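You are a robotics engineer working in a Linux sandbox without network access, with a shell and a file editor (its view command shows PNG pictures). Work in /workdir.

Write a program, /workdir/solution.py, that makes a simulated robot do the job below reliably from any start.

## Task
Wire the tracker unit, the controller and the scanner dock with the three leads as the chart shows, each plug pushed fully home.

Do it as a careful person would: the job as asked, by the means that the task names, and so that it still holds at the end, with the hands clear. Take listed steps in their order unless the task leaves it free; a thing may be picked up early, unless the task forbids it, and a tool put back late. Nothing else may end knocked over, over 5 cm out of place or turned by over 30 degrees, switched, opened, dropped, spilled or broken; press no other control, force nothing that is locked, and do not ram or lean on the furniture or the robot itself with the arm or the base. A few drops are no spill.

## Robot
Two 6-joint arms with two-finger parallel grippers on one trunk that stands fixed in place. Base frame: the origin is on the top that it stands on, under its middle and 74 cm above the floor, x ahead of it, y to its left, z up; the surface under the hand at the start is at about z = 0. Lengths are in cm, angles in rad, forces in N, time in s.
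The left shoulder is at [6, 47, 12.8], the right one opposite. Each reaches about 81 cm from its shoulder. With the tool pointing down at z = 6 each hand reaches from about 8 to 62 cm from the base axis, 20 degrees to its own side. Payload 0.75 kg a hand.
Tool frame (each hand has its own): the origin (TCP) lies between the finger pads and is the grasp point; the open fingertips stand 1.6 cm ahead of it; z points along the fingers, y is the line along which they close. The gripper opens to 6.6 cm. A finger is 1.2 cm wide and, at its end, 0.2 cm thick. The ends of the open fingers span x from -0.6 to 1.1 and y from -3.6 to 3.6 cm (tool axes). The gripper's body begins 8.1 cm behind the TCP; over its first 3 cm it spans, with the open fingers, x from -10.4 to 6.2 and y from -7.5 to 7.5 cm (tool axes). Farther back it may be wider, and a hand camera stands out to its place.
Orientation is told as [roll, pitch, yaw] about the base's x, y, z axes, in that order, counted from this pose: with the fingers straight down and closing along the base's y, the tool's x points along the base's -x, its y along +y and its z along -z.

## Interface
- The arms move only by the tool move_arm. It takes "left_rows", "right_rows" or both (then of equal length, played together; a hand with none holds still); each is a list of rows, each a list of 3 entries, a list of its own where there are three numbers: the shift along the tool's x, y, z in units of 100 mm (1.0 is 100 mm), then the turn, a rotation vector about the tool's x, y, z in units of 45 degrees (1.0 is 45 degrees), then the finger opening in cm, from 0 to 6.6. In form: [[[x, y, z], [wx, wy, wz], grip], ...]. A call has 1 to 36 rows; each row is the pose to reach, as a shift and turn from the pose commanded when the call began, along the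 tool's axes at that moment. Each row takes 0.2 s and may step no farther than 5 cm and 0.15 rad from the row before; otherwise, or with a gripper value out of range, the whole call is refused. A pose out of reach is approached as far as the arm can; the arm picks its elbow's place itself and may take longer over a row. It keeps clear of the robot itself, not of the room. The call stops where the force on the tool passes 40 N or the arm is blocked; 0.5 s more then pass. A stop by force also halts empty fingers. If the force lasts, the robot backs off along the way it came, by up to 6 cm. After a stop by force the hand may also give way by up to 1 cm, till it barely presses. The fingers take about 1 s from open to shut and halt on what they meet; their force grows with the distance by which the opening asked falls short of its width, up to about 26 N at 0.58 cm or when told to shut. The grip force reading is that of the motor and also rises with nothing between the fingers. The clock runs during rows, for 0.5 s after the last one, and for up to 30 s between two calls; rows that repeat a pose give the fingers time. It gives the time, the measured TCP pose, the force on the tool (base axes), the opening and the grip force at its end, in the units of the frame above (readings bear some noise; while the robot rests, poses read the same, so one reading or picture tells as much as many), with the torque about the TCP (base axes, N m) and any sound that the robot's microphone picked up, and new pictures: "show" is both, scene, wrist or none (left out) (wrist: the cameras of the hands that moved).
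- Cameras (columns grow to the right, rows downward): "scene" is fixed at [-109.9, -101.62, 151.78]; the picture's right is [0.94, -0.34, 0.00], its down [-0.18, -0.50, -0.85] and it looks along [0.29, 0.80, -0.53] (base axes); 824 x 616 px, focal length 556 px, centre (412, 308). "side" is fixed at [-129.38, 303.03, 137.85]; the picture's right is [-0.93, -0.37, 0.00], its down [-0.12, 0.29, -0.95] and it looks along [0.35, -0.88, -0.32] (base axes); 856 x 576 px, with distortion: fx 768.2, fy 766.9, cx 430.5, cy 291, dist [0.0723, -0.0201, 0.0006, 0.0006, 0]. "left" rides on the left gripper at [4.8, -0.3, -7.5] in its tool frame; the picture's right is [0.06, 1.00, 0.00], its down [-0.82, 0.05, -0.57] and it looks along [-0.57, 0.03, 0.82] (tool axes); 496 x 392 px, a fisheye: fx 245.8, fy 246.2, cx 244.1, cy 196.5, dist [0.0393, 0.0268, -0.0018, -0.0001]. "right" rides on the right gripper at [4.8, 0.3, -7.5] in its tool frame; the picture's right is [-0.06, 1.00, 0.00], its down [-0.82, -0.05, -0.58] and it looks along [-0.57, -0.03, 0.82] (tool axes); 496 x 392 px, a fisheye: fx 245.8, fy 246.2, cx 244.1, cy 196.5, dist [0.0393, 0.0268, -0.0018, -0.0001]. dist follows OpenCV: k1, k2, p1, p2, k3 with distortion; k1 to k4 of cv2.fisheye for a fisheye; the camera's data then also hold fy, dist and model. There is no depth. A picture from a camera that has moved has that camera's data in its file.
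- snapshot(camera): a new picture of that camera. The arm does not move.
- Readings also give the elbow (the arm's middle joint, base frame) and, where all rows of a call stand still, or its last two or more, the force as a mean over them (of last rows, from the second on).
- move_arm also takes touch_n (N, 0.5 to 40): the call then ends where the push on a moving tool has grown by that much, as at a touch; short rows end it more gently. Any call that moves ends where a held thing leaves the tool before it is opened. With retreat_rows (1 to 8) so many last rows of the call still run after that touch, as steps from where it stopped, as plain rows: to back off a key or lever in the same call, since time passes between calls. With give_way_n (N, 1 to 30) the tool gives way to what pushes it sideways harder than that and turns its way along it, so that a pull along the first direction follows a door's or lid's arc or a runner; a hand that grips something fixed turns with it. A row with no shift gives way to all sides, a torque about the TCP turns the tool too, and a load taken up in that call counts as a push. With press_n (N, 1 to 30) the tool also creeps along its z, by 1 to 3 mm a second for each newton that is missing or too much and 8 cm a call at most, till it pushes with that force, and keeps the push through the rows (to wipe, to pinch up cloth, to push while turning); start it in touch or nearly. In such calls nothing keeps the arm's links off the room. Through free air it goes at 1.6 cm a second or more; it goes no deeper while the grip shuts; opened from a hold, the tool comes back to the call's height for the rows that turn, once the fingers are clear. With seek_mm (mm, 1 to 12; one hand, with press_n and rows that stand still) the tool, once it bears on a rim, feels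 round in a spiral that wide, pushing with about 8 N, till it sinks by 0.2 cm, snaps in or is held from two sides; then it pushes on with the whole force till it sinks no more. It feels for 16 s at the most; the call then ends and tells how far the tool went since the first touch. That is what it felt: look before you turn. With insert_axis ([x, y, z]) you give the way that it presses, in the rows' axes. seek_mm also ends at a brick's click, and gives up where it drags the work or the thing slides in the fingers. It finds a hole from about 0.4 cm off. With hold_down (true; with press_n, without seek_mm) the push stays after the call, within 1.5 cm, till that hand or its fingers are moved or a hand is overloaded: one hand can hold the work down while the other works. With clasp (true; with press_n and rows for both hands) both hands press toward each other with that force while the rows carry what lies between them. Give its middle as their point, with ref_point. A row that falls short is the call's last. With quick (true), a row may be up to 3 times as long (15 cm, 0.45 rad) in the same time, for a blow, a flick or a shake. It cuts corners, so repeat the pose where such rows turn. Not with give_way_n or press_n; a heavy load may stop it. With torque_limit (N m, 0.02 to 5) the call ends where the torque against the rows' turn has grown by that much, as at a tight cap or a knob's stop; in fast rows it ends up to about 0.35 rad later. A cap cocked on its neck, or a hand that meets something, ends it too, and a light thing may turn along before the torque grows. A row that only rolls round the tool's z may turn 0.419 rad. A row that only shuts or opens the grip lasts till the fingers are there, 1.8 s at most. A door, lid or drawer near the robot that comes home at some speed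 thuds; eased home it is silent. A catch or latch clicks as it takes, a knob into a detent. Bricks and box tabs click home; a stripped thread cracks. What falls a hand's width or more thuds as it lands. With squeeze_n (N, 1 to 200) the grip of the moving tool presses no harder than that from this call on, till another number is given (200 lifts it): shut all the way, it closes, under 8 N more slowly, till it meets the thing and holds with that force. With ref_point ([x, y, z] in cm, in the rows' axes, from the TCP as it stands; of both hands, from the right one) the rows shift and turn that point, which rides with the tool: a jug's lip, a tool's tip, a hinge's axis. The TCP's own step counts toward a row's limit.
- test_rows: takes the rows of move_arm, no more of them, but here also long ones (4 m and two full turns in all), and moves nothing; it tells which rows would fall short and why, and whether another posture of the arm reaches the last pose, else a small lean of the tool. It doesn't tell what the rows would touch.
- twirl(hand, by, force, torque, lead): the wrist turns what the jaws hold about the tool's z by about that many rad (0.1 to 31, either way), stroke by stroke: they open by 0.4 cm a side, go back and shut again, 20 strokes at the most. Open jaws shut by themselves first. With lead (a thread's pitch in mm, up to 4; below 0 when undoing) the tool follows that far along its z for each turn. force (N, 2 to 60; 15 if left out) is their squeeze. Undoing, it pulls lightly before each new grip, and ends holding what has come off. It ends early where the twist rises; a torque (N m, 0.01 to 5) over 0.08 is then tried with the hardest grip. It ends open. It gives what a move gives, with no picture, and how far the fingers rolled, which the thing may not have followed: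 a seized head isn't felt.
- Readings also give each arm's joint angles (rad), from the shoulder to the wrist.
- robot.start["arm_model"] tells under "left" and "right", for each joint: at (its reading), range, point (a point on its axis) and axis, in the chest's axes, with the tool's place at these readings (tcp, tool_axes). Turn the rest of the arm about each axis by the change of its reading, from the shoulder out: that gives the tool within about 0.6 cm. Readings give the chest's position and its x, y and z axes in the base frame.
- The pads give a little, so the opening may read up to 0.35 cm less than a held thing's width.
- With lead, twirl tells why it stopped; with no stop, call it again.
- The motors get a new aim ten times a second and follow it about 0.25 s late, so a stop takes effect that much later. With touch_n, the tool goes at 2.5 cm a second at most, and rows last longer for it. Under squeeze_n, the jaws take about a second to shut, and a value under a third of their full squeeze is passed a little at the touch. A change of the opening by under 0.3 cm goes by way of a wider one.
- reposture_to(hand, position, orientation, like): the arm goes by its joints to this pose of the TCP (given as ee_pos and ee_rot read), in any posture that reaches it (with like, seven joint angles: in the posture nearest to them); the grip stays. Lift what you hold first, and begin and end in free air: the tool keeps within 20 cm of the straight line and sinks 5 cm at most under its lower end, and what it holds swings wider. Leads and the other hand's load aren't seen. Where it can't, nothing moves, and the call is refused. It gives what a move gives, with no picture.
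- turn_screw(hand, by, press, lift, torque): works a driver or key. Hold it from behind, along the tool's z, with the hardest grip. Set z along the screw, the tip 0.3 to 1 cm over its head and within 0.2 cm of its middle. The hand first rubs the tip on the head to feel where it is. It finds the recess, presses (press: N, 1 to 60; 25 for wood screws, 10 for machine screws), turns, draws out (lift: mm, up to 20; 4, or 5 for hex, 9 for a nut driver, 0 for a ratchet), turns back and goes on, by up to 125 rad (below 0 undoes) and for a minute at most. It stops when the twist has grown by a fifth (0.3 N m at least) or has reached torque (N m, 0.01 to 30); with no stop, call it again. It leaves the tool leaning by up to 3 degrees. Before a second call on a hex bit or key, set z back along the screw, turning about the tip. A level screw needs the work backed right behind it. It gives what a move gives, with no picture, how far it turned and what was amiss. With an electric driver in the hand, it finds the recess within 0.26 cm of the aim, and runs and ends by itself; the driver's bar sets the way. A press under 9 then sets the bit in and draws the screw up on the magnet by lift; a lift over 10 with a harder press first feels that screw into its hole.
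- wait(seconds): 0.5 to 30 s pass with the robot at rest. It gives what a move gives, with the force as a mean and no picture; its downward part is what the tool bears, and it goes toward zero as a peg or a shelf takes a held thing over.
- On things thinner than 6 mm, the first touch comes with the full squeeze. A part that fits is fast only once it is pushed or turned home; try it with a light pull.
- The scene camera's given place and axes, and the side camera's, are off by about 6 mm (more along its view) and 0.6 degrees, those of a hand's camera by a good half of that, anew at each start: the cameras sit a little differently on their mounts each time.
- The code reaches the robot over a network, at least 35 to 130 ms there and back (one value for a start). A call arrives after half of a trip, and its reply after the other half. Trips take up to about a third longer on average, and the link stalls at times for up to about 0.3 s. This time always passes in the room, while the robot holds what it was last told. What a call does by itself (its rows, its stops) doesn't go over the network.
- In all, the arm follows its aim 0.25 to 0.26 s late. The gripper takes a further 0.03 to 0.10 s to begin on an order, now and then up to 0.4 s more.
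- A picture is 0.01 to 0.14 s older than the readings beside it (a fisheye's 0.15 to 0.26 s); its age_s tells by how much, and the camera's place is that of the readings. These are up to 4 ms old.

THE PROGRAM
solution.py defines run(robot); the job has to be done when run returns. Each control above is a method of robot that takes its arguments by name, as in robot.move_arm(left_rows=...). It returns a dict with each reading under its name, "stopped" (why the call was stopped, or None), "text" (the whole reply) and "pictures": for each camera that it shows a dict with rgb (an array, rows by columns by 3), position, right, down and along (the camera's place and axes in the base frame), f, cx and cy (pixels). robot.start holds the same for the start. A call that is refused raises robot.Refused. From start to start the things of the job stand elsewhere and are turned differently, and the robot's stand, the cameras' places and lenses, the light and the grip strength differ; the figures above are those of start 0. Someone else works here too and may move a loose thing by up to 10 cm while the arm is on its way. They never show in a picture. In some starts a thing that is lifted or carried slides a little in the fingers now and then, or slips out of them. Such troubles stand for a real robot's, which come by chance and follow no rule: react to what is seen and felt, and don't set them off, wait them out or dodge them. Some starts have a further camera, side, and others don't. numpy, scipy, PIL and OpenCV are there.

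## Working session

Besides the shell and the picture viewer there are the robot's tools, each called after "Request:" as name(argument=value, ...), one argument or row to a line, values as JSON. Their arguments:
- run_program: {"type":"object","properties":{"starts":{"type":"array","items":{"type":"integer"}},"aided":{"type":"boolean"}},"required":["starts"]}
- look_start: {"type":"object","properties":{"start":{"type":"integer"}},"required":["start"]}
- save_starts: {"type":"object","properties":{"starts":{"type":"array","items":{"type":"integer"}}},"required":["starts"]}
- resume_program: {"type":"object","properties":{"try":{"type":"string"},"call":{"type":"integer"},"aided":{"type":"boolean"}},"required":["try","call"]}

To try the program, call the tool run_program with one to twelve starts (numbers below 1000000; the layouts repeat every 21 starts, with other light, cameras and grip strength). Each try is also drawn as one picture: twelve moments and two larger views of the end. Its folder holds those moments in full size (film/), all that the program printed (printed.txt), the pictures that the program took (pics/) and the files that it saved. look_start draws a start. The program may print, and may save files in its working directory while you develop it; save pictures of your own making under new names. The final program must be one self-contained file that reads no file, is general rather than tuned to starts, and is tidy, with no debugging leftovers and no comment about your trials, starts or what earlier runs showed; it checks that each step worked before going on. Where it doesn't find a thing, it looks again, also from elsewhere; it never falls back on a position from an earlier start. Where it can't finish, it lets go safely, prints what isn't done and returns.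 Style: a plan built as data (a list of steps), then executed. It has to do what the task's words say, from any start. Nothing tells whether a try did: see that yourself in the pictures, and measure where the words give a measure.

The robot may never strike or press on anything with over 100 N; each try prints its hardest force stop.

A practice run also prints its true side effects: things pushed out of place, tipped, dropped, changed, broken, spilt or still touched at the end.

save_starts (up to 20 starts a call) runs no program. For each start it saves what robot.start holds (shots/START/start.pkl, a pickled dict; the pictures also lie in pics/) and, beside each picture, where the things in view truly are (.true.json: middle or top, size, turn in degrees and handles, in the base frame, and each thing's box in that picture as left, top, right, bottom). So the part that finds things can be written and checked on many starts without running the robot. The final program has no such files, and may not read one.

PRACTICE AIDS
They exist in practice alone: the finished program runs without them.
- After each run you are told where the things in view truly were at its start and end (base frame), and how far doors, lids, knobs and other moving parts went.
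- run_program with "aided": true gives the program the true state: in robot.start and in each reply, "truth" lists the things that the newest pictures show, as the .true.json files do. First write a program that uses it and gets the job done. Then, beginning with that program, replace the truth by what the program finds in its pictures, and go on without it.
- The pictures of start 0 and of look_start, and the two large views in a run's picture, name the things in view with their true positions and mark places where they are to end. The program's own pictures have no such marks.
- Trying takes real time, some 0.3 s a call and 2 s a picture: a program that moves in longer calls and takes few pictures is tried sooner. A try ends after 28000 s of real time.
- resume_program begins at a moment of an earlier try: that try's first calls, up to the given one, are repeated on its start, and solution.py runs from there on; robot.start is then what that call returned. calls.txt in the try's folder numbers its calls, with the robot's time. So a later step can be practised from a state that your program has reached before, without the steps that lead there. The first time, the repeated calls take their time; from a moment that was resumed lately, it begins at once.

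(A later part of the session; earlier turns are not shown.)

```bash
cd /workdir; cat src/a_base.py src/b_plug.py
```

```text
from collections import Counter, deque, namedtuple
from functools import lru_cache
from itertools import combinations, islice, product

import cv2
import numpy as np
from scipy.ndimage import map_coordinates
from scipy.optimize import linear_sum_assignment
from scipy.spatial.transform import Rotation

# Lengths are in cm and angles in rad. Poses are 4 x 4 matrices. Units, sockets and plugs have
# their x along the way of insertion and their z up.

UNITS = {  # width, depth, spacing of the sockets, sockets from left to right with their kind
    "tracker unit": (16.0, 12.0, 7.5, (("SYNC", "jack"), ("DATA", "usb"))),
    "controller": (30.0, 15.0, 7.0, (("NETWORK", "usb"), ("CAMERA", "usb"),
                                     ("LAMP", "barrel"), ("SENSOR", "barrel"))),
    "scanner dock": (16.0, 12.0, 7.5, (("POWER", "barrel"), ("TRIGGER", "jack"))),
}
UNIT_HEIGHT = 10.0
SOCKET_HEIGHT = 5.0
BEZEL = 2.6
HOLES = {"jack": (0.36, 0.36), "barrel": (0.32, 0.32), "usb": (0.665, 0.465)}  # half sizes

# The outline of a shut finger in the tool's axes, as the hand camera sees it.
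TIP_REAR, TIP_FRONT = np.array([0.82, 0.04, 1.64]), np.array([-0.145, -0.02, 1.48])
ROOT_FRONT, ROOT_REAR = np.array([-2.86, 0.75, -5.99]), np.array([1.92, 2.58, -3.98])
FINGER_OUTLINE = np.array([
    ROOT_REAR, TIP_REAR, TIP_FRONT, ROOT_FRONT, [-2.4, 0.8, -9.0], [1.95, 2.45, -8.5],
    [1.95, 2.35, -7.15], [1.86, 2.45, -6.0], [2.27, 2.47, -5.75], [2.44, 2.42, -4.55],
    [2.42, 2.0, -4.35]])
WIDE_OPEN = 6.6
SAFE_HEIGHT = 14.0
PLAY = np.array([0.0055, 0.009, 0.0075, 0.002, 0.0025, 0.0035])  # dead band of each joint
STIFFNESS = np.array([68.0, 220.0, 220.0, 65.0, 160.0, 16.0]) * 100  # of each joint, N cm / rad
GREATEST_STRAIN = 0.125  # a joint that lags much more than this counts as blocked
TOUCH = 7.5  # N; an upward force above this is more than the joints' friction
FINGERS_DOWN = np.diag([-1.0, 1.0, -1.0])


class Trouble(Exception):
    """A step has not worked."""


# ---------------------------------------------------------------------------------- geometry

def pose(position=(0, 0, 0), rotation=None):
    T = np.eye(4)
    T[:3, 3] = position
    if rotation is not None:
        T[:3, :3] = rotation
    return T


def euler(roll, pitch, yaw):
    return Rotation.from_euler("xyz", [roll, pitch, yaw]).as_matrix()


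def tool_pose(position, roll=0.0, pitch=0.0, yaw=0.0):
    return pose(position, euler(roll, pitch, yaw) @ FINGERS_DOWN)


def flat_pose(x, y, yaw, z=0.0):
    return pose((x, y, z), euler(0, 0, yaw))


def inverse(T):
    return pose(-T[:3, :3].T @ T[:3, 3], T[:3, :3].T)


def place(T, points):
    return np.asarray(points, float) @ T[:3, :3].T + T[:3, 3]


def nudged(T, twist):
    """T shifted by twist[:3] and turned about its own origin by twist[3:], in the outer axes."""
    twist = np.asarray(twist, float)
    return pose(T[:3, 3] + twist[:3], cv2.Rodrigues(twist[3:])[0] @ T[:3, :3])


def shifted(T, shift):
    return pose(T[:3, 3] + shift, T[:3, :3])


def twist_between(A, B):
    turn = Rotation.from_matrix(B[:3, :3] @ A[:3, :3].T).as_rotvec()
    return np.r_[B[:3, 3] - A[:3, 3], turn]


def apart(A, B):
    """One measure for how far poses differ in place and in turn."""
    return np.sqrt(np.sum(((A - B) * [14, 14, 14, 1]) ** 2, (-2, -1)))


def distance(A, B):
    """How far two poses lie apart over the table."""
    return np.linalg.norm(A[:2, 3] - B[:2, 3])


def line(A, B, step, turn=0.1):
    """Evenly spaced poses after A up to B."""
    twist = twist_between(A, B)
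    count = int(max(np.linalg.norm(twist[:3]) / step, np.linalg.norm(twist[3:]) / turn)) + 1
    return [nudged(A, twist * k / count) for k in range(1, count + 1)]


def lean_of(T):
    """Roll, pitch and yaw of a tool's pose."""
    return Rotation.from_matrix(T[:3, :3] @ FINGERS_DOWN).as_euler("xyz")


def heading(T):
    return np.arctan2(T[1, 0], T[0, 0])


def wrapped(angle):
    return (angle + np.pi) % (2 * np.pi) - np.pi


def unit_vectors(v):
    return v / (np.linalg.norm(v, axis=-1, keepdims=True) + 1e-12)


def robust_fit(residuals, x, prior, scale, rounds=3):
    """Gauss-Newton with a Cauchy loss on residuals(x) and a plain square loss on prior(x)."""
    x = np.array(x, float)

    def stacked(v):
        return np.r_[residuals(v), prior(v)]

    for _ in range(rounds):
        r = stacked(x)
        J = np.stack([(stacked(x + step) - r) / 1e-5 for step in 1e-5 * np.eye(len(x))], 1)
        weight = 1 / np.sqrt(1 + (r / scale) ** 2)
        weight[len(r) - len(prior(x)):] = 1
        x -= np.linalg.lstsq(J * weight[:, None], r * weight, rcond=None)[0]
    return x


# ---------------------------------------------------------------------------------- pictures

class View:
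    """A fisheye picture of a hand camera, with the pose of the tool when it was taken."""

    def __init__(self, picture, read, gap):
        self.rgb = np.ascontiguousarray(picture["rgb"])
        self.smooth = cv2.GaussianBlur(self.rgb.astype(np.float32), (0, 0), 0.5)
        self.focal = np.array([picture["f"], picture["fy"]], float)
        self.centre = np.array([picture["cx"], picture["cy"]], float)
        self.dist = np.array(picture["dist"], float)
        axes = np.array([picture["right"], picture["down"], picture["along"]], float).T
        camera = pose(picture["position"], Rotation.from_matrix(axes).as_matrix())
        self.mount = inverse(read) @ camera
        self.read, self.tool, self.gap = read, read, gap
        self.hidden = None

    @property
    def camera(self):
        return self.tool @ self.mount

    def _stretch(self, angle):
        a, k = np.minimum(angle ** 2, 2.5), self.dist
        return 1 + a * (k[0] + a * (k[1] + a * (k[2] + a * k[3])))

    def project(self, points, camera=None):
        camera = self.camera if camera is None else camera
        q = (np.asarray(points, float) - camera[:3, 3]) @ camera[:3, :3]
        r = np.hypot(q[..., 0], q[..., 1]) + 1e-12
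        angle = np.arctan2(r, q[..., 2])
        return q[..., :2] * (angle * self._stretch(angle) / r)[..., None] * self.focal + self.centre

    def rays(self, pixels):
        m = (np.asarray(pixels, float) - self.centre) / self.focal
        angle = r = np.linalg.norm(m, axis=-1) + 1e-12
        for _ in range(12):
            angle = r / self._stretch(angle)
        local = np.concatenate([m * (np.sin(angle) / r)[..., None], np.cos(angle)[..., None]], -1)
        return local @ self.camera[:3, :3].T

    def at_height(self, pixels, z):
        rays, origin = self.rays(pixels), self.camera[:3, 3]
        return origin + rays * ((z - origin[2]) / np.minimum(rays[..., 2], -0.02))[..., None]

    def mask_fingers(self):
        """Marks the pixels that show the fingers or lie outside the lens' circle."""
        mask = np.zeros(self.rgb.shape[:2], np.uint8)
        steps = np.linspace(0, 1, 8, endpoint=False)[:, None, None]
        outline = FINGER_OUTLINE + steps * (np.roll(FINGER_OUTLINE, -1, 0) - FINGER_OUTLINE)
        outline = outline.transpose(1, 0, 2).reshape(-1, 3) + [0, self.gap / 2, 0]
        for side in (1, -1):
            pixels = self.project(outline * [1, side, 1], self.mount)
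            cv2.fillPoly(mask, [np.round(pixels).astype(np.int32)], 1)
        rows, columns = np.indices(mask.shape)
        mask[np.hypot(columns - self.centre[0], rows - self.centre[1]) > 280] = 1
        self.hidden = cv2.dilate(mask, np.ones((7, 7), np.uint8)) > 0

    def shows(self, pixels, hidden=None):
        hidden = self.hidden if hidden is None else hidden
        limit = np.array(hidden.shape[::-1]) - 1
        spot = np.clip(np.round(pixels), 0, limit).astype(int)
        inside = np.all((pixels > 3) & (pixels < limit - 3), -1)
        return inside & ~hidden[spot[..., 1], spot[..., 0]]


def sample(image, pixels):
    return map_coordinates(image, [pixels[..., 1], pixels[..., 0]], order=1, mode="nearest")


def trace_edges(image, pixels, normals, reach):
    """The places near the pixels where the image falls fastest along the normals, and how fast."""
    offsets = np.arange(-reach - 1, reach + 1.01, 0.5)
    line = pixels[:, None] + normals[:, None] * offsets[:, None]
    sideways = (normals[:, ::-1] * [1, -1])[:, None]
    profile = sum(sample(image, line + k * sideways) for k in (-1, 0, 1)) / 3
    fall, offsets = profile[:, :-2] - profile[:, 2:], offsets[1:-1]
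    best = np.clip(np.argmax(fall * np.exp(-0.5 * (offsets / reach) ** 2), 1), 1, len(offsets) - 2)
    before, peak, after = (fall[np.arange(len(best)), best + k] for k in (-1, 0, 1))
    fine = np.clip(0.5 * (before - after) / np.minimum(before - 2 * peak + after, -1e-6), -1, 1)
    return pixels + normals * (offsets[best] + 0.5 * fine)[:, None], peak


def image_normals(view, points, tangents, outward, camera=None):
    """The pixels of points on edges, and the edges' normals in the picture, turned outward."""
    pixels = view.project(points, camera)
    along = unit_vectors(view.project(points + 0.01 * tangents, camera) - pixels)
    normals = along[:, ::-1] * [1, -1]
    away = view.project(points + 0.01 * outward, camera) - pixels
    return pixels, normals * np.where(np.sum(normals * away, 1) < 0, -1, 1)[:, None]


def calibrate_mount(views):
    """The camera's true pose on its hand, from the outline of the fingers."""
    parts = ((ROOT_REAR, TIP_REAR, np.linspace(0.3, 0.96, 14), (0, 1, 0)),
             (TIP_REAR, TIP_FRONT, (0.25, 0.5, 0.75), (0, -1, 0)),
             (TIP_FRONT, ROOT_FRONT, np.linspace(0.03, 0.75, 14), (0, -1, 0)))
    edge = np.array([(a + (b - a) * t, b - a, out) for a, b, ts, out in parts for t in ts])
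    edge[:, 0, 1] += views[0].gap / 2
    points, tangents, outward = np.r_[edge, edge * [1, -1, 1]].transpose(1, 0, 2)
    view, lights = views[0], np.minimum([v.smooth.max(2) for v in views], 130)
    darkness, brightest = -lights.mean(0), lights.max(0)
    _, normals = image_normals(view, points, tangents, outward, view.mount)
    shifts = np.array(list(product(*(np.arange(-span, span + 0.01, 0.1) for span in (0.9, 0.9, 1.4)))))
    pixels = view.project(points - shifts[:, None], view.mount)
    contrast = sample(brightest, pixels + 3 * normals) - sample(brightest, pixels - 3 * normals)
    x = np.r_[shifts[np.argmax(contrast.sum(1))], 0, 0, 0]
    for reach in (5, 3, 2, 2):
        pixels, normals = image_normals(view, points, tangents, outward, nudged(view.mount, x))
        found, strength = trace_edges(darkness, pixels, normals, reach)

        def residuals(v):
            off = view.project(points, nudged(view.mount, v)) - found
            return np.sum(off * normals, 1)[strength > 4] / 0.3

        x = robust_fit(residuals, x, lambda v: v / [0.5, 0.5, 0.8, 0.004, 0.004, 0.004], reach / 2)
    return nudged(view.mount, x)


# ------------------------------------------------------------------------------------- units

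def socket_offsets(unit):
    _, _, spacing, sockets = UNITS[unit]
    return spacing * ((len(sockets) - 1) / 2 - np.arange(len(sockets)))


def face_edges(unit):
    """Points on the edges of a unit's face: x, y, z, the way to the darker side, a weight."""
    width, _, _, sockets = UNITS[unit]
    rows = [(0.12, y, 0.19, 0, 1, 0.5) for y in np.linspace(-0.46, 0.46, int(1.5 * width)) * width]

    def rectangle(y, a, b, steps, way):
        for t in steps:
            for s in (1, -1):
                rows.append((0, y + s * a, SOCKET_HEIGHT + t * b, s * way, 0, 1))
                rows.append((0, y + t * a, SOCKET_HEIGHT + s * b, 0, s * way, 1))

    for y, (_, kind) in zip(socket_offsets(unit), sockets):
        rectangle(y, BEZEL / 2, BEZEL / 2, np.linspace(-0.8, 0.8, 7), 1)
        a, b = HOLES[kind]
        if kind == "usb":
            rectangle(y, a, b, (-0.5, 0, 0.5), -1)
        else:
            rows += [(0, y + a * np.cos(t), SOCKET_HEIGHT + b * np.sin(t), -np.cos(t), -np.sin(t), 1)
                     for t in np.arange(8) * np.pi / 4]
    return np.array(rows, float)


FACE_EDGES = {unit: face_edges(unit) for unit in UNITS}


def find_bezels(view):
    """The light squares with a dark hole: (pixel, whether the hole is round)."""
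    gray = view.smooth.min(2)
    groups = []
    for level in range(30, 240, 7):
        contours, tree = cv2.findContours((gray > level).astype(np.uint8), cv2.RETR_CCOMP,
                                          cv2.CHAIN_APPROX_NONE)
        for i, contour in enumerate(contours):
            area = cv2.contourArea(contour)
            if tree[0, i, 3] >= 0 or tree[0, i, 2] < 0 or not 80 < area < 9000:
                continue
            hole = max((contours[j] for j in np.flatnonzero(tree[0, :, 3] == i)), key=cv2.contourArea)
            share = cv2.contourArea(hole) / area
            hull = cv2.convexHull(contour)
            quad = cv2.approxPolyDP(hull, 0.05 * cv2.arcLength(hull, True), True)
            middle = hole[:, 0].mean(0)
            if (0.02 < share < 0.4 and area > 0.92 * cv2.contourArea(hull) and len(quad) == 4
                    and cv2.contourArea(quad) > 0.82 * area
                    and np.linalg.norm(middle - quad[:, 0].mean(0)) < 0.12 * np.sqrt(area)):
                group = next((g for g in groups if np.linalg.norm(g[0][0] - middle) < 4), None)
                if group is None:
                    groups.append(group := [])
                group.append((middle, share < 0.185))
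    return [group[len(group) // 2] for group in groups if len(group) > 1]


def bezels_by_unit(view):
    """The bezels in a picture, sorted by the colour around them: (place, pixel, round hole)."""
    marks = {unit: [] for unit in UNITS}
    for pixel, is_round in find_bezels(view):
        spot = view.at_height(pixel, SOCKET_HEIGHT)
        below = view.project(spot + [[0, y, z] for y in (-1, 0, 1) for z in (-2.2, -2.8)])
        bezel = view.project(spot + [[0, y, z] for y in (-0.95, 0.95) for z in (-0.5, 0, 0.5)])
        red, green = (np.median(sample(view.smooth[..., c], below)) for c in range(2))
        light = np.median(sample(view.smooth[..., 1], bezel))
        if green < 0.75 * light and spot[0] < 45:
            unit = ("tracker unit" if red > 1.8 * green + 10 else
                    "controller" if green > 0.365 * light else "scanner dock")
            marks[unit].append((spot, pixel, is_round))
    return marks


def match_unit(unit, marks):
    """The unit's pose, as one picture has it, if that shows a bezel for each of its sockets."""
    offsets, kinds = socket_offsets(unit), [kind != "usb" for _, kind in UNITS[unit][3]]
    for row in combinations(sorted(marks, key=lambda mark: -mark[0][1]), len(offsets)):
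        spots = np.array([spot[:2] for spot, _, _ in row])
        steps = -np.diff(spots, axis=0) / UNITS[unit][2]
        across = steps.mean(0)
        if (np.abs(steps - across).max() < 0.2 and 0.72 < across[1] < 1.3 and abs(across[0]) < 0.6
                and sum(mark[2] != kind for mark, kind in zip(row, kinds)) < len(kinds) / 2):
            pairs = [((0, y, SOCKET_HEIGHT), mark[1]) for y, mark in zip(offsets, row)]
< truncated lines 342-361 >
... them."""
        world = np.concatenate([place(T, points) for T in poses])
        boxes = [(self.socket(name), (-2.7, 0, 0), (2.7, 0.9, 0.9)) for name in self.plugged]
        for unit, (width, depth, _, _) in UNITS.items():
            boxes.append((self.units[unit], (depth / 2, 0, 0), (depth / 2, width / 2, UNIT_HEIGHT)))
        out = np.array([np.abs(place(inverse(T), world) - middle) - half for T, middle, half in boxes])
        return np.min(np.linalg.norm(np.maximum(out, 0), axis=2) + np.minimum(out.max(2), 0))

    def survey(self, views_by_hand):
        """Finds the units, and the true tool pose of each view, from all the views together."""
        views = [view for group in views_by_hand for view in group]
        for view in views:
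            view.tool = view.read
        marks = [bezels_by_unit(view) for view in views]
        guesses, pairs = [], []
        for unit in UNITS:
            matches = [(view, match_unit(unit, own[unit])) for view, own in zip(views, marks)]
            matches = [(view, *match) for view, match in matches if match]
            if not matches:
                raise Trouble(f"the {unit} is not found")
            guesses.append(np.median([guess for _, guess, _ in matches], 0))
            pairs += [(unit, point, view, pixel) for view, _, row in matches for point, pixel in row]

        def unpack(x):
            self.units = {unit: flat_pose(*x[3 * k:3 * k + 3]) for k, unit in enumerate(UNITS)}
            for view, error in zip(views, x[9:].reshape(-1, 6)):
                view.tool = nudged(view.read, error)

        def prior(x):
            rows, ends = [], np.cumsum([len(group) for group in views_by_hand])[:-1]
            for own in np.split(x[9:].reshape(-1, 6), ends):
                rows += [own / ([0.8] * 3 + [0.1] * 3), np.diff(own, axis=0) / ([0.3] * 3 + [0.015] * 3)]
            return np.concatenate(rows).ravel()

        def misses(v):
            unpack(v)
            return np.ravel([view.project(place(self.units[unit], point)) - pixel
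                             for unit, point, view, pixel in pairs])

        def misfits(v):
            unpack(v)
            return np.concatenate([self._misfit(view, own) for view, own in zip(views, edges)])

        x = robust_fit(misses, np.r_[np.ravel(guesses), np.zeros(6 * len(views))], prior, 10, rounds=5)
        for scale in (3, 1):
            unpack(x)
            pairs = [(unit, (0, y, SOCKET_HEIGHT), view, pixel)
                     for view, own in zip(views, marks) for unit in UNITS for _, pixel, _ in own[unit]
                     for y in socket_offsets(unit)
                     if np.linalg.norm(view.at_height(pixel, SOCKET_HEIGHT)
                                       - place(self.units[unit], (0, y, SOCKET_HEIGHT))) < 2.5]
            x = robust_fit(misses, x, prior, scale)
        for reach in (4, 3, 2):
            unpack(x)
            edges = [self._match_edges(view, reach) for view in views]
            x = robust_fit(misfits, x, prior, reach / 2)
        agreeing = np.concatenate([own[0] for own in edges])[np.abs(misfits(x)) < 2]
        for k, unit in enumerate(UNITS):
            if np.sum(agreeing == k) < 0.9 * len(FACE_EDGES[unit]) or np.abs(prior(x)).max() > 4:
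                raise Trouble(f"the {unit} is not seen clearly")

    def _face_points(self):
        return np.concatenate([place(self.units[unit], FACE_EDGES[unit][:, :3]) for unit in UNITS])

    def _visible_edges(self, view, hidden=None):
        table = np.concatenate(list(FACE_EDGES.values()))
        owner = np.concatenate([[k] * len(FACE_EDGES[unit]) for k, unit in enumerate(UNITS)])
        turn = np.array([self.units[unit][:3, :3] for unit in UNITS])[owner]
        darker = np.einsum("nij,nj->ni", turn[:, :, 1:], table[:, 3:5])
        points = self._face_points()
        pixels, normals = image_normals(view, points, np.cross(darker, turn[:, :, 0]), darker)
        sight = points - view.camera[:3, 3]
        distance = np.linalg.norm(sight, axis=1)
        facing = np.sum(sight * turn[:, :, 0], 1) / distance
        keep = np.flatnonzero(view.shows(pixels, hidden) & (facing > 0.3) & (distance < 90 * facing))
        return owner[keep], keep, pixels[keep], normals[keep], table[keep, 5]

    def _match_edges(self, view, reach, hidden=None):
        owner, index, pixels, normals, weight = self._visible_edges(view, hidden)
        found, strength = trace_edges(view.smooth.min(2), pixels, normals, reach)
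        return [column[strength > 5] for column in (owner, index, found, normals, weight)]

    def _misfit(self, view, edges):
        _, index, found, normals, weight = edges
        return np.sum((view.project(self._face_points()[index]) - found) * normals, 1) * weight / 0.25

    def locate(self, view, spread, hidden=None):
        """Corrects view.tool by the units in the picture; returns how many edge points agree."""
        guess, x = view.tool, np.zeros(6)
        _, _, pixels, normals, weight = self._visible_edges(view, hidden)
        if len(pixels) < 15:
            return 0
        gray = view.smooth.min(2)
        shifts = np.stack(np.meshgrid(*[np.arange(-14, 15.0)] * 2), -1).reshape(-1, 1, 2)
        fall = sample(gray, pixels + shifts - 1.5 * normals) - sample(gray, pixels + shifts + 1.5 * normals)
        score = np.clip(fall, -25, 25) @ weight * np.exp(-np.sum(shifts[:, 0] ** 2, 1) / 1500)
        goal, points = pixels + shifts[np.argmax(score)], self._face_points()[self._visible_edges(view, hidden)[1]]

        def misses(v):
            view.tool = nudged(guess, v)
            return np.ravel(view.project(points) - goal) / 5

        x = robust_fit(misses, x, lambda v: v / spread, 10)
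        for reach in (5, 3, 2, 2):
            view.tool = nudged(guess, x)
            edges = self._match_edges(view, reach, hidden)

            def misfits(v):
                view.tool = nudged(guess, v)
                return self._misfit(view, edges)

            x = robust_fit(misfits, x, lambda v: v / spread, reach / 2)
        good = int(np.sum(np.abs(misfits(x)) < 2.5))
        if good < max(15, 0.4 * len(pixels)) or np.abs(x / spread).max() > 5:
            view.tool = guess
            return 0
        return good


# ------------------------------------------------------------------------------------- plugs

def rings(*profile):
    """Points on a body of revolution about x, from (x, radius) pairs."""
    angles = np.arange(32) * np.pi / 16
    return np.array([(x, r * np.cos(a), r * np.sin(a)) for x, r in profile for a in angles])


def chamfered(*profile):
    """Corners of a bar along x, from (x, half width, half height, chamfer) sections."""
    return np.array([(x, sy * (w - c * k), sz * (h - c * (1 - k))) for x, w, h, c in profile
                     for sy in (1, -1) for sz in (1, -1) for k in (0, 1)])


# A plug's origin is the middle of the front of its body, which lies on the socket when home.
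ROUND_BODY = rings((0, 0.756), (-0.6, 0.803), (-2.24, 0.81), (-2.8, 0.76), (-3.095, 0.57))
SQUARE_BODY = chamfered((0, 0.87, 0.785, 0.23), (-0.025, 0.895, 0.81, 0.23),
                        (-2.8, 0.895, 0.81, 0.23), (-3.005, 0.685, 0.6, 0.23))
ROUND_BOOT, SQUARE_BOOT = rings((-3.095, 0.417), (-4.17, 0.29)), rings((-3.005, 0.432), (-4.2, 0.292))
CABLE_END = rings((-4.25, 0.3), (-5.5, 0.3))
Lead = namedtuple("Lead", "kind tints body boot pin length rise")
LEADS = {  # tints: the mixes of red, green and blue in which the lead stands out
    "blue": Lead("usb", np.float32([(-0.7, -0.3, 1)]), SQUARE_BODY, SQUARE_BOOT,
                 chamfered((0, 0.6, 0.39, 0), (1.2, 0.6, 0.39, 0)), 1.2, 0.0),
    "green": Lead("barrel", np.float32([(-0.7, 1, -0.3)]), ROUND_BODY, ROUND_BOOT,
                  rings((0, 0.28), (0.95, 0.28)), 0.95, 0.08),
    "yellow": Lead("jack", np.float32([(0, 1, -1), (1, 0, -1)]), ROUND_BODY, ROUND_BOOT,
                   rings((0, 0.32), (3.0, 0.32)), 3.0, 0.08),
}
COLOUR_FOR = {name: colour for *_, sockets in UNITS.values() for name, kind in sockets
              for colour, lead in LEADS.items() if lead.kind == kind}
MIDDLE = pose((-1.5, 0, 0))
PLUG_RADIUS = 0.8


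def covered(view, T, *parts, margin=2):
    """The pixels that these convex parts of a plug cover."""
    mask = np.zeros(view.hidden.shape, np.uint8)
    for part in parts:
        hull = cv2.convexHull(np.round(view.project(place(T, part))).astype(np.int32))
        cv2.fillConvexPoly(mask, hull, 1)
    return cv2.dilate(mask, np.ones((2 * margin + 1,) * 2, np.uint8)) > 0


def silhouette(view, T, body, count=80):
    """Points along the outline of a convex part, with their pixels and outward normals."""
    pixels = view.project(place(T, body))
    corners = cv2.convexHull(pixels.astype(np.float32), returnPoints=False)[:, 0]
    following = np.roll(corners, -1)
    sides = pixels[following] - pixels[corners]
    run = np.r_[0, np.cumsum(np.linalg.norm(sides, axis=1))]
    where = np.interp(np.linspace(0, run[-1], count, endpoint=False), run, np.arange(len(run)))
    k, share = where.astype(int), (where % 1)[:, None]
    points = body[corners[k]] * (1 - share) + body[following[k]] * share
    spots = pixels[corners[k]] + sides[k] * share
    normals = unit_vectors(sides[k, ::-1] * [1, -1])
    normals *= np.sign(np.sum(normals * (spots - pixels.mean(0)), 1))[:, None]
    return points, spots, normals


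def likeness(rgb, colour):
    """From 0 to 1, how much each pixel has the lead's colour, whatever the light."""
    amount = np.min(rgb @ LEADS[colour].tints.T, -1)
    return np.clip(np.minimum(amount / (rgb.max(-1) + 8) / 0.45, amount / 40) * 2 - 1, 0, 1)


def fit_plug(view, colour, guess, spread, pinched=False):
    """Fits a plug to its outline. spread tells how sure the guess is, along and about the plug's
    own axes. Returns the pose and the share of the outline that agrees with it."""
    lead = LEADS[colour]
    hidden = np.zeros_like(view.hidden) if pinched else view.hidden
    coarse, fine = 100 * likeness(view.smooth, colour), view.smooth @ lead.tints[0]
    darkness, x = -view.smooth.max(2), np.zeros(6)

    def moved(v):
        return guess @ MIDDLE @ nudged(np.eye(4), v) @ inverse(MIDDLE)

    def edges(part, count, image, behind, reach):
        points, pixels, normals = silhouette(view, moved(x), part, count)
        seen = view.shows(pixels, hidden | behind)
        found, strength = trace_edges(image, pixels, normals, reach)
        weight = np.clip(strength / (np.percentile(strength, 70) + 1), 0, 1) * (strength > 3)
        if pinched and reach < 3:  # the fingers shade the middle of the body
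            weight *= np.where(np.abs(points[:, 0] + 1.4) < 0.9, 0.25, 1)
        return [column[seen] for column in (points, found, normals, weight)]

    def offsets(v):
        return np.sum((view.project(place(moved(v), points)) - found) * normals, 1)

    for reach in (16, 12, 8, 5, 3, 2, 1.5, 1.5):
        parts = [edges(lead.body, 80, coarse if reach > 2 else fine, covered(view, moved(x), lead.boot), reach)]
        if reach < 4:
            from_behind = place(inverse(moved(x)), view.camera[:3, 3])[0] < -3.3
            behind = covered(view, moved(x), CABLE_END, *([] if from_behind else [lead.body]), margin=0)
            parts.append(edges(lead.boot, 36, darkness, behind, reach))
        points, found, normals, weight = (np.concatenate(column) for column in zip(*parts))
        if np.count_nonzero(weight) < 20:
            return guess, 0.0
        x = robust_fit(lambda v: offsets(v) * weight / 0.4, x, lambda v: v / spread * max(1, reach / 2), reach)
    return moved(x), np.sum((np.abs(offsets(x)) < 1.0) & (weight > 0.05)) / max(len(points), 70)


CELL = 0.25
TABLE = np.stack(np.meshgrid(np.arange(-10, 42, CELL), np.arange(-62, 62, CELL), [PLUG_RADIUS],
                             indexing="ij"), -1)[:, :, 0]
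ON_TABLE = np.array([0.5, 0.5, 0.15, 0.02, 0.05, 0.1])


def from_above(view, hidden):
    """The pixel of each cell of the table, and whether the picture shows it steeply enough."""
    pixels = view.project(TABLE)
    steep = np.linalg.norm(TABLE - view.camera[:3, 3], axis=-1) < 2.1 * view.camera[2, 3]
    return pixels, view.shows(pixels, hidden) & steep


def on_table(image, points):
    """The values of a map of the table at these places."""
    return sample(image, (points[..., 1::-1] - TABLE[0, 0, 1::-1]) / CELL)


def follow_cable(image, plug):
    """Poses along a plug's cable, a centimetre apart, as far as a map of its colour shows it.
    Hidden stretches are crossed in a straight line."""
    image, turns = cv2.GaussianBlur(image, (0, 0), 0.3 / CELL), np.linspace(-0.6, 0.6, 25)
    poses, gap = [flat_pose(*place(plug, (-4, 0, 0))[:2], heading(plug), PLUG_RADIUS)], 0
    while len(poses) < 30 and gap < 14:
        ways = [poses[-1] @ flat_pose(0, 0, turn) for turn in turns]
        ahead = np.linspace((-0.5 - gap, 0, 0), (-3 - gap, 0, 0), 6)
        scores = on_table(image, np.array([place(way, ahead) for way in ways])).mean(1)
        if scores.max() < 0.12:
            gap += 1
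            continue
        way = ways[np.argmax(scores * (1 - turns ** 2))]
        poses, gap = poses + [way @ pose((-1 - k, 0, 0)) for k in range(gap + 1)], 0
    return poses


def find_plugs(view, colour, hidden):
    """The plugs of a colour that lie on the table, as (pose, agreeing share of the outline)."""
    amount, light = likeness(view.smooth, colour) * ~hidden, view.smooth.max(2)
    pixels, shown = from_above(view, hidden)
    blobs = cv2.GaussianBlur(sample(amount, pixels) * shown, (0, 0), 0.7 / CELL)
    peaks = (blobs > 0.42) & (blobs == cv2.dilate(blobs, np.ones((19, 19), np.uint8)))
    body = [(x, y, 0) for x in np.linspace(-2.7, -0.3, 5) for y in (-0.45, 0, 0.45)]
    around = [(x, y, 0) for x in (-2.7, -1.5, -0.3) for y in (-1.4, 1.4)] + [(0.6, 0, 0), (1.2, 0, 0)]
    boot, cable = [(-3.55, 0, 0), (-3.9, 0, 0)], [(-4.7, 0, 0), (-5.1, 0, -0.1)]
    plugs = []
    for spot in TABLE[peaks]:
        guesses = [flat_pose(spot[0] + dx, spot[1] + dy, yaw, PLUG_RADIUS) @ inverse(MIDDLE)
                   for dx in (-0.5, 0, 0.5) for dy in (-0.5, 0, 0.5) for yaw in np.arange(32) * np.pi / 16]

        def seen(image, points, poses):
            return sample(image, view.project([place(T, points) for T in poses])).mean(1)

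        def score(poses):
            dark = 1 - seen(light, boot, poses) / (seen(light, around, poses) + 1)
            return (2 * seen(amount, body, poses) - seen(amount, around, poses)
                    + 0.7 * dark + 0.5 * seen(amount, cable, poses))

        first = guesses[np.argmax(score(guesses))]
        turned = first @ MIDDLE @ flat_pose(0, 0, np.pi) @ inverse(MIDDLE)
        fits = [fit_plug(view, colour, guess, ON_TABLE) for guess in (first, turned)]
        best = max(fits, key=lambda fit: fit[1] + score([fit[0]])[0])
        if best[1] > 0.5 and score([best[0]])[0] > 1.2:
            plugs.append(best)
    return plugs
```

```bash
cd /workdir; sed -n 335,368p src/a_base.py; cat src/b_chart.py src/c_hand.py
```

```text
    for row in combinations(sorted(marks, key=lambda mark: -mark[0][1]), len(offsets)):
        spots = np.array([spot[:2] for spot, _, _ in row])
        steps = -np.diff(spots, axis=0) / UNITS[unit][2]
        across = steps.mean(0)
        if (np.abs(steps - across).max() < 0.2 and 0.72 < across[1] < 1.3 and abs(across[0]) < 0.6
                and sum(mark[2] != kind for mark, kind in zip(row, kinds)) < len(kinds) / 2):
            pairs = [((0, y, SOCKET_HEIGHT), mark[1]) for y, mark in zip(offsets, row)]
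            return (*spots.mean(0), np.arctan2(-across[0], across[1])), pairs
    return None


class Bench:
    """Where the three units stand, and where a hand truly is among them."""

    def __init__(self):
        self.units = {}
        self.plugged = {}  # socket: colour of the plug in it

    def socket(self, name):
        for unit, (_, _, _, sockets) in UNITS.items():
            for y, (label, _) in zip(socket_offsets(unit), sockets):
                if label == name:
                    return self.units[unit] @ pose((0, y, SOCKET_HEIGHT))

    def clearance(self, poses, points):
        """The least distance from the units and their plugs to points that ride on these poses;
        below zero inside them."""
        world = np.concatenate([place(T, points) for T in poses])
        boxes = [(self.socket(name), (-2.7, 0, 0), (2.7, 0.9, 0.9)) for name in self.plugged]
        for unit, (width, depth, _, _) in UNITS.items():
            boxes.append((self.units[unit], (depth / 2, 0, 0), (depth / 2, width / 2, UNIT_HEIGHT)))
        out = np.array([np.abs(place(inverse(T), world) - middle) - half for T, middle, half in boxes])
        return np.min(np.linalg.norm(np.maximum(out, 0), axis=2) + np.minimum(out.max(2), 0))

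# ------------------------------------------------------------------------------------- chart

CHART_CELL = 0.1


def chart_picture(view, controller):
    """The picture redrawn upright and without distortion, on a wall behind the controller."""
    z, y = np.meshgrid(np.arange(38, 4, -CHART_CELL), np.arange(38, -38, -CHART_CELL), indexing="ij")
    pixels = view.project(place(controller, np.stack([np.full_like(y, 34), y, z], -1)))
    image = cv2.remap(view.smooth, *pixels.astype(np.float32).transpose(2, 0, 1), cv2.INTER_LINEAR)
    return image * view.shows(pixels)[..., None]


def on_panel(image, corners, across, up):
    """The colours on a grid of places, given as shares of a panel's width and height."""
    across, up = (share[..., None] for share in np.meshgrid(across, up))
    lower, upper = (corners[a] * (1 - across) + corners[b] * across for a, b in ((0, 1), (3, 2)))
    return np.stack([sample(image[..., c], lower * (1 - up) + upper * up) for c in range(3)], -1)


def find_panels(image):
    """The dark boxes on white paper that stand for units: {unit: corners, from the lower left}."""
    paper, panels = np.percentile(image.min(2), 94), {}
    dark = (image.min(2) < 0.62 * paper).astype(np.uint8)
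    for operation, size in ((cv2.MORPH_OPEN, 3), (cv2.MORPH_CLOSE, 5)):
        dark = cv2.morphologyEx(dark, operation, np.ones((size, size)))
    for outline in cv2.findContours(dark, cv2.RETR_LIST, cv2.CHAIN_APPROX_SIMPLE)[0]:
        if 0 < cv2.contourArea(outline, True) < 12 / CHART_CELL ** 2:  # lettering and sockets
            cv2.fillPoly(dark, [outline], 1)
    dark = cv2.morphologyEx(dark, cv2.MORPH_OPEN, np.ones((25, 25)))
    for outline in cv2.findContours(dark, cv2.RETR_LIST, cv2.CHAIN_APPROX_NONE)[0]:
        points = np.float32(outline[:, 0])
        corners = points[np.argmax(points @ [[-1, 1, 1, -1], [1, 1, -1, -1]], 0)]
        width, height = np.linalg.norm(corners[[1, 3]] - corners[0], axis=1) * CHART_CELL
        if not (4 < height < 11 and 0.8 * height < width < 4 * height
                and abs(cv2.contourArea(outline) / cv2.contourArea(corners) - 1) < 0.15):
            continue
        steps = np.linspace(0.15, 0.85, 8)
        beside = on_panel(image, corners, [-0.8 / width, 1 + 0.8 / width], steps)
        red, green, _ = np.median(on_panel(image, corners, steps, steps), (0, 1))
        if np.median(beside, 0).min() > 0.7 * paper:
            panels["tracker unit" if red > 1.8 * green else
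                   "controller" if width > 1.7 * height else "scanner dock"] = corners
    return panels


def lines_on_chart(view, controller):
    """For each socket on the panels in view, whether a line in its lead's colour leaves it."""
    image, lines = chart_picture(view, controller), {}
    for unit, corners in find_panels(image).items():
        sockets = UNITS[unit][3]
        for k, (name, _) in enumerate(sockets):
            across = (k + np.linspace(0.1, 0.9, 30)) / len(sockets)
            strip = on_panel(image, corners, across, np.linspace(-0.16, -0.04, 6)).mean(0)
            tints = LEADS[COLOUR_FOR[name]].tints
            lines[name] = np.min(strip / np.median(strip, 0) @ tints.T, 1).max() > 0.08
    return lines


# ------------------------------------------------------------------------------------- hands

def box_points(*spans):
    return np.array(list(product(*(np.linspace(a, b, int((b - a) / 1.5) + 2) for a, b in spans))))


GRIPPER_BODY = np.r_[box_points((-2.7, 2.9), (-7.5, 7.5), (-9, -7.9)),  # the rail
                     box_points((-10.4, -2.7), (-2.6, 2.6), (-11.5, -10.4)),  # the box at the front
                     box_points((3, 6.4), (-1.4, 1.4), (-8, -6.8))]  # the camera
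ROUND_ABOUT = np.r_[np.eye(6)[:2], -np.eye(6)[:3], [(0, 0, 0, 0, 0, 0.2), (0, 0, 0, 0, 0, -0.2)]]
HAND_LENGTH, ARM_LENGTH = 20.0, 58.5  # from the TCP to the wrist, and from there to the shoulder


@lru_cache(32)
def hand_points(gap):
    """Points on the fingers and on the lower side of the gripper's body, in the tool's axes."""
    tips, roots = (np.array([(x, y, z) for x, z in np.linspace(rear, front, 3) for y in ys])
                   for rear, front, ys in ((TIP_REAR[::2], TIP_FRONT[::2], (0, 0.25)),
                                           ((2.8, -8.1), (-3.6, -8.1), (0.5, 3.4))))
    finger = np.linspace(tips, roots, 16).reshape(-1, 3) + [0, gap / 2, 0]
    return np.r_[finger, finger * [1, -1, 1], GRIPPER_BODY]


class Hand:
    """One arm. Poses given to it are true poses: it allows for the error of its readings and
    for the dead band of its joints."""

    def __init__(self, robot, name):
        self.robot, self.name = robot, name
        self.side = 1 if name == "left" else -1
        self.model = robot.start["arm_model"][name]
        self.chest = np.array(robot.start["chest position"], float)
        self.shoulder = np.array(self.model["point"][0][:2]) + self.chest[:2]
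        self.rest = tool_pose((24, 38 * self.side, 25))
        self.mount = None
        self.errors = []  # (pose as read, twist from there to the true pose)
        self._take(robot.start)
        self.commanded, self.grip = self.read, WIDE_OPEN
        self.sag = np.zeros(6)  # the middle of each joint's dead band
        self.heard = ""

    def _take(self, reply):
        self.read = tool_pose(reply[self.name + "_ee_pos"], *reply[self.name + "_ee_rot"])
        self.joints = np.delete(reply[self.name + "_joint angles"], 2)
        self.gap = reply[self.name + "_finger_gap"]
        self.rests_on_something = reply[self.name + "_ft_force"][2] > TOUCH

    def kinematics(self, joints):
        """The tool's pose and the Jacobian at these joint angles."""
        model, T, axes, points = self.model, pose(self.chest), [], []
        for j, angle in zip((0, 1, 3, 4, 5, 6), joints):
            axis, point = unit_vectors(np.array(model["axis"][j])), np.array(model["point"][j])
            axes.append(T[:3, :3] @ axis)
            points.append(place(T, point))
            turn = cv2.Rodrigues(axis * (angle - model["at"][j]))[0]
            T = T @ pose(point - turn @ point, turn)
        T = T @ pose(model["tcp"], Rotation.from_matrix(np.transpose(model["tool_axes"])).as_matrix())
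        return T, np.r_[np.cross(axes, T[:3, 3] - np.array(points)).T, np.transpose(axes)]

    def joints_for(self, T, joints):
        for _ in range(4):
            now, J = self.kinematics(joints)
            joints = joints + np.clip(np.linalg.lstsq(J, twist_between(now, T), rcond=1e-4)[0], -0.3, 0.3)
        return joints

    def error_at(self, T):
        if not self.errors:
            return np.zeros(6)
        reads, errors = (np.array(column) for column in zip(*self.errors))
        weight = 0.7 ** np.arange(len(reads))[::-1].clip(0, 6) / (apart(reads, T) + 1.5) ** 4
        return np.average(errors, 0, weight)

    @property
    def tool(self):
        return nudged(self.read, self.error_at(self.read))

    def _rows(self, poses):
        back = self.commanded[:3, :3].T
        twists = [twist_between(self.commanded, T) for T in poses]
        return {self.name + "_rows": [
            [(back @ t[:3] / 10).tolist(), (back @ t[3:] / (np.pi / 4)).tolist(), float(self.grip)]
            for t in twists]}

    def play(self, poses):
        """Runs commanded poses, one to a row. Tells whether all of them were within reach."""
        rows = [T for a, b in zip([self.commanded] + poses, poses) for T in line(a, b, 4.0, 0.13)]
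        self.heard = ""
        while rows:
            part, rows = rows[:36], rows[36:]
            reply = self.robot.move_arm(**self._rows(part))
            self._take(reply)
            self.commanded = part[-1]
            self.heard += str(reply.get("heard", ""))
            fell_short = "out of reach" in reply["text"]
            if "the commanded pose is now the measured one" in reply["text"]:
                self.commanded, self.sag = self.read, np.zeros(6)
            elif fell_short or reply["stopped"]:
                self.commanded = nudged(self.read, self.kinematics(self.joints)[1] @ self.sag)
            if reply["stopped"]:
                raise Trouble(reply["stopped"])
            if fell_short:
                return False
        return True

    def as_read(self, T):
        return nudged(T, -self.error_at(T))

    def reaches(self, poses, margin=0.0):
        """Whether the arm could go through these true poses, and by a margin round the last."""
        keep = np.unique(np.linspace(0, len(poses) - 1, 36 - len(ROUND_ABOUT)).round().astype(int))
        poses = [poses[k] for k in keep] + [nudged(poses[-1], margin * way) for way in ROUND_ABOUT]
        try:
            reply = self.robot.test_rows(**self._rows([self.as_read(T) for T in poses]))
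        except self.robot.Refused:
            return False
        return "fall short" not in reply["text"]

    def lead(self):
        """How far each joint's command lies ahead of the joint."""
        J = self.kinematics(self.joints)[1]
        return np.linalg.lstsq(J, twist_between(self.read, self.commanded), rcond=1e-4)[0]

    def move(self, *goals, grip=None, speed=3.0):
        """Goes along straight lines through the goals, speed cm to a row."""
        self.grip = self.grip if grip is None else grip
        goals = [self.read] + [self.as_read(goal) for goal in goals]
        start, joints, commands = self.joints, self.joints, []
        lean = np.clip((self.lead() - self.sag) / PLAY, -1, 1)
        for T in (T for a, b in zip(goals, goals[1:]) for T in line(a, b, speed, 0.11)):
            before, joints = joints, self.joints_for(T, joints)
            step = joints - before
            lean = np.where(np.abs(step) > 0.0008, np.sign(step), lean)
            commands.append(nudged(T, self.kinematics(joints)[1] @ (self.sag + lean * PLAY)))
        if self.play(commands + commands[-1:] * 2):
            lead = self.lead()
            moved = (np.abs(self.joints - start) > 0.003) & (np.abs(step) > 0.0008)
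            sag = np.where(moved, lead - lean * PLAY, np.clip(self.sag, lead - PLAY, lead + PLAY))
            self.sag = np.clip(sag, -0.04, 0.04)
        elif apart(self.read, goals[-1]) > 1.5:
            raise Trouble(f"the {self.name} hand does not reach that far")

    def settle(self, goal, tolerance=0.1, **options):
        """Moves to the goal and corrects until the readings agree with it."""
        for _ in range(3):
            self.move(goal, **options)
            if self.rests_on_something or np.linalg.norm(self.tool[:3, 3] - goal[:3, 3]) < tolerance:
                break

    def radius(self, T):
        return np.linalg.norm(T[:2, 3] - self.shoulder)

    def room(self, T, gap):
        """Roughly how far the hand at this pose stays from the arm's own base and from the trunk."""
        points = place(T, hand_points(gap))
        columns = ((self.shoulder, 11, 8.7), ((0, 0), 6, 4), ((0, 0), 2.5, np.inf))  # axis, radius, top
        return min(np.maximum(np.hypot(*(points[:, :2] - axis).T) - radius, points[:, 2] - top).min()
                   for axis, radius, top in columns)

    def swing(self, start, goal):
        """Poses from start to goal that keep away from the arm's base and unwind the wrist."""
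        places, angles = np.array([start[:3, 3], goal[:3, 3]]), np.array([lean_of(start), lean_of(goal)])
        radii = np.minimum([self.radius(start), self.radius(goal)], 30)
        count = int(max(np.linalg.norm(places[1] - places[0]) / 2.5, np.ptp(angles, axis=0).max() / 0.1)) + 1
        poses = []
        for share in np.arange(1, count + 1) / count:
            position, least, lean = ((1 - share) * ends[0] + share * ends[1] for ends in (places, radii, angles))
            out = position[:2] - self.shoulder
            position[:2] = self.shoulder + out * max(1, min(least, 22) / np.linalg.norm(out))
            poses.append(tool_pose(position, *lean))
        return poses

    def raised(self, T, height):
        """A pose lifted to a height, and drawn in if the arm is too short for it there."""
        T = shifted(T, (0, 0, max(0, height - T[2, 3])))
        wrist = place(T, (0, 0, -HAND_LENGTH)) - (*self.shoulder, self.chest[2])
        share = np.sqrt(ARM_LENGTH ** 2 - wrist[2] ** 2) / np.hypot(*wrist[:2])
        return shifted(T, wrist * (1, 1, 0) * min(0, share - 1))

    def way_over(self, start, goal, height=SAFE_HEIGHT):
        """Poses up from start, across at a height and down to the goal."""
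        a, b = self.raised(start, height), self.raised(goal, height)
        return line(start, a, 2.5) + self.swing(a, b) + line(b, goal, 2.5)

    def travel(self, goal, grip=WIDE_OPEN):
        self.move(*self.way_over(self.tool, goal), grip=grip)

    def bear(self, goal, force, point):
        """Commands what it takes to push with this force at this point while standing at the goal.
        A fading shake of the joints takes their friction out."""
        T = nudged(goal, -self.error_at(self.read))
        J = self.kinematics(self.joints)[1]
        strain = J.T @ np.r_[force, np.cross(point - goal[:3, 3], force)] / STIFFNESS
        lead = self.sag + strain / max(1, np.abs(strain).max() / GREATEST_STRAIN)
        shake = [nudged(T, J @ (lead + k * PLAY)) for k in (1.5, -1.3, 1.1, -0.9, 0.7, 0) for _ in range(2)]
        self.play(line(self.commanded, shake[-1], 0.7) + shake + shake[-1:])

    def poise(self, goal):
        """Comes to rest at a goal in free air, and notes the joints' sag there."""
        self.bear(goal, np.zeros(3), goal[:3, 3])
        self.sag = np.clip(0.4 * self.sag + 0.6 * self.lead(), -0.04, 0.04)

    def set_grip(self, grip):
        self.grip = grip
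        self.play([self.commanded] * 3)

    def snap(self):
        reply = self.robot.snapshot(camera=self.name)
        view = View(reply["pictures"][self.name], self.read, self.gap)
        if self.mount is not None:
            view.mount, view.tool = self.mount, self.tool
            view.mask_fingers()
        return view

    def learn(self, view):
        self.errors.append((view.read, twist_between(view.read, view.tool)))
```

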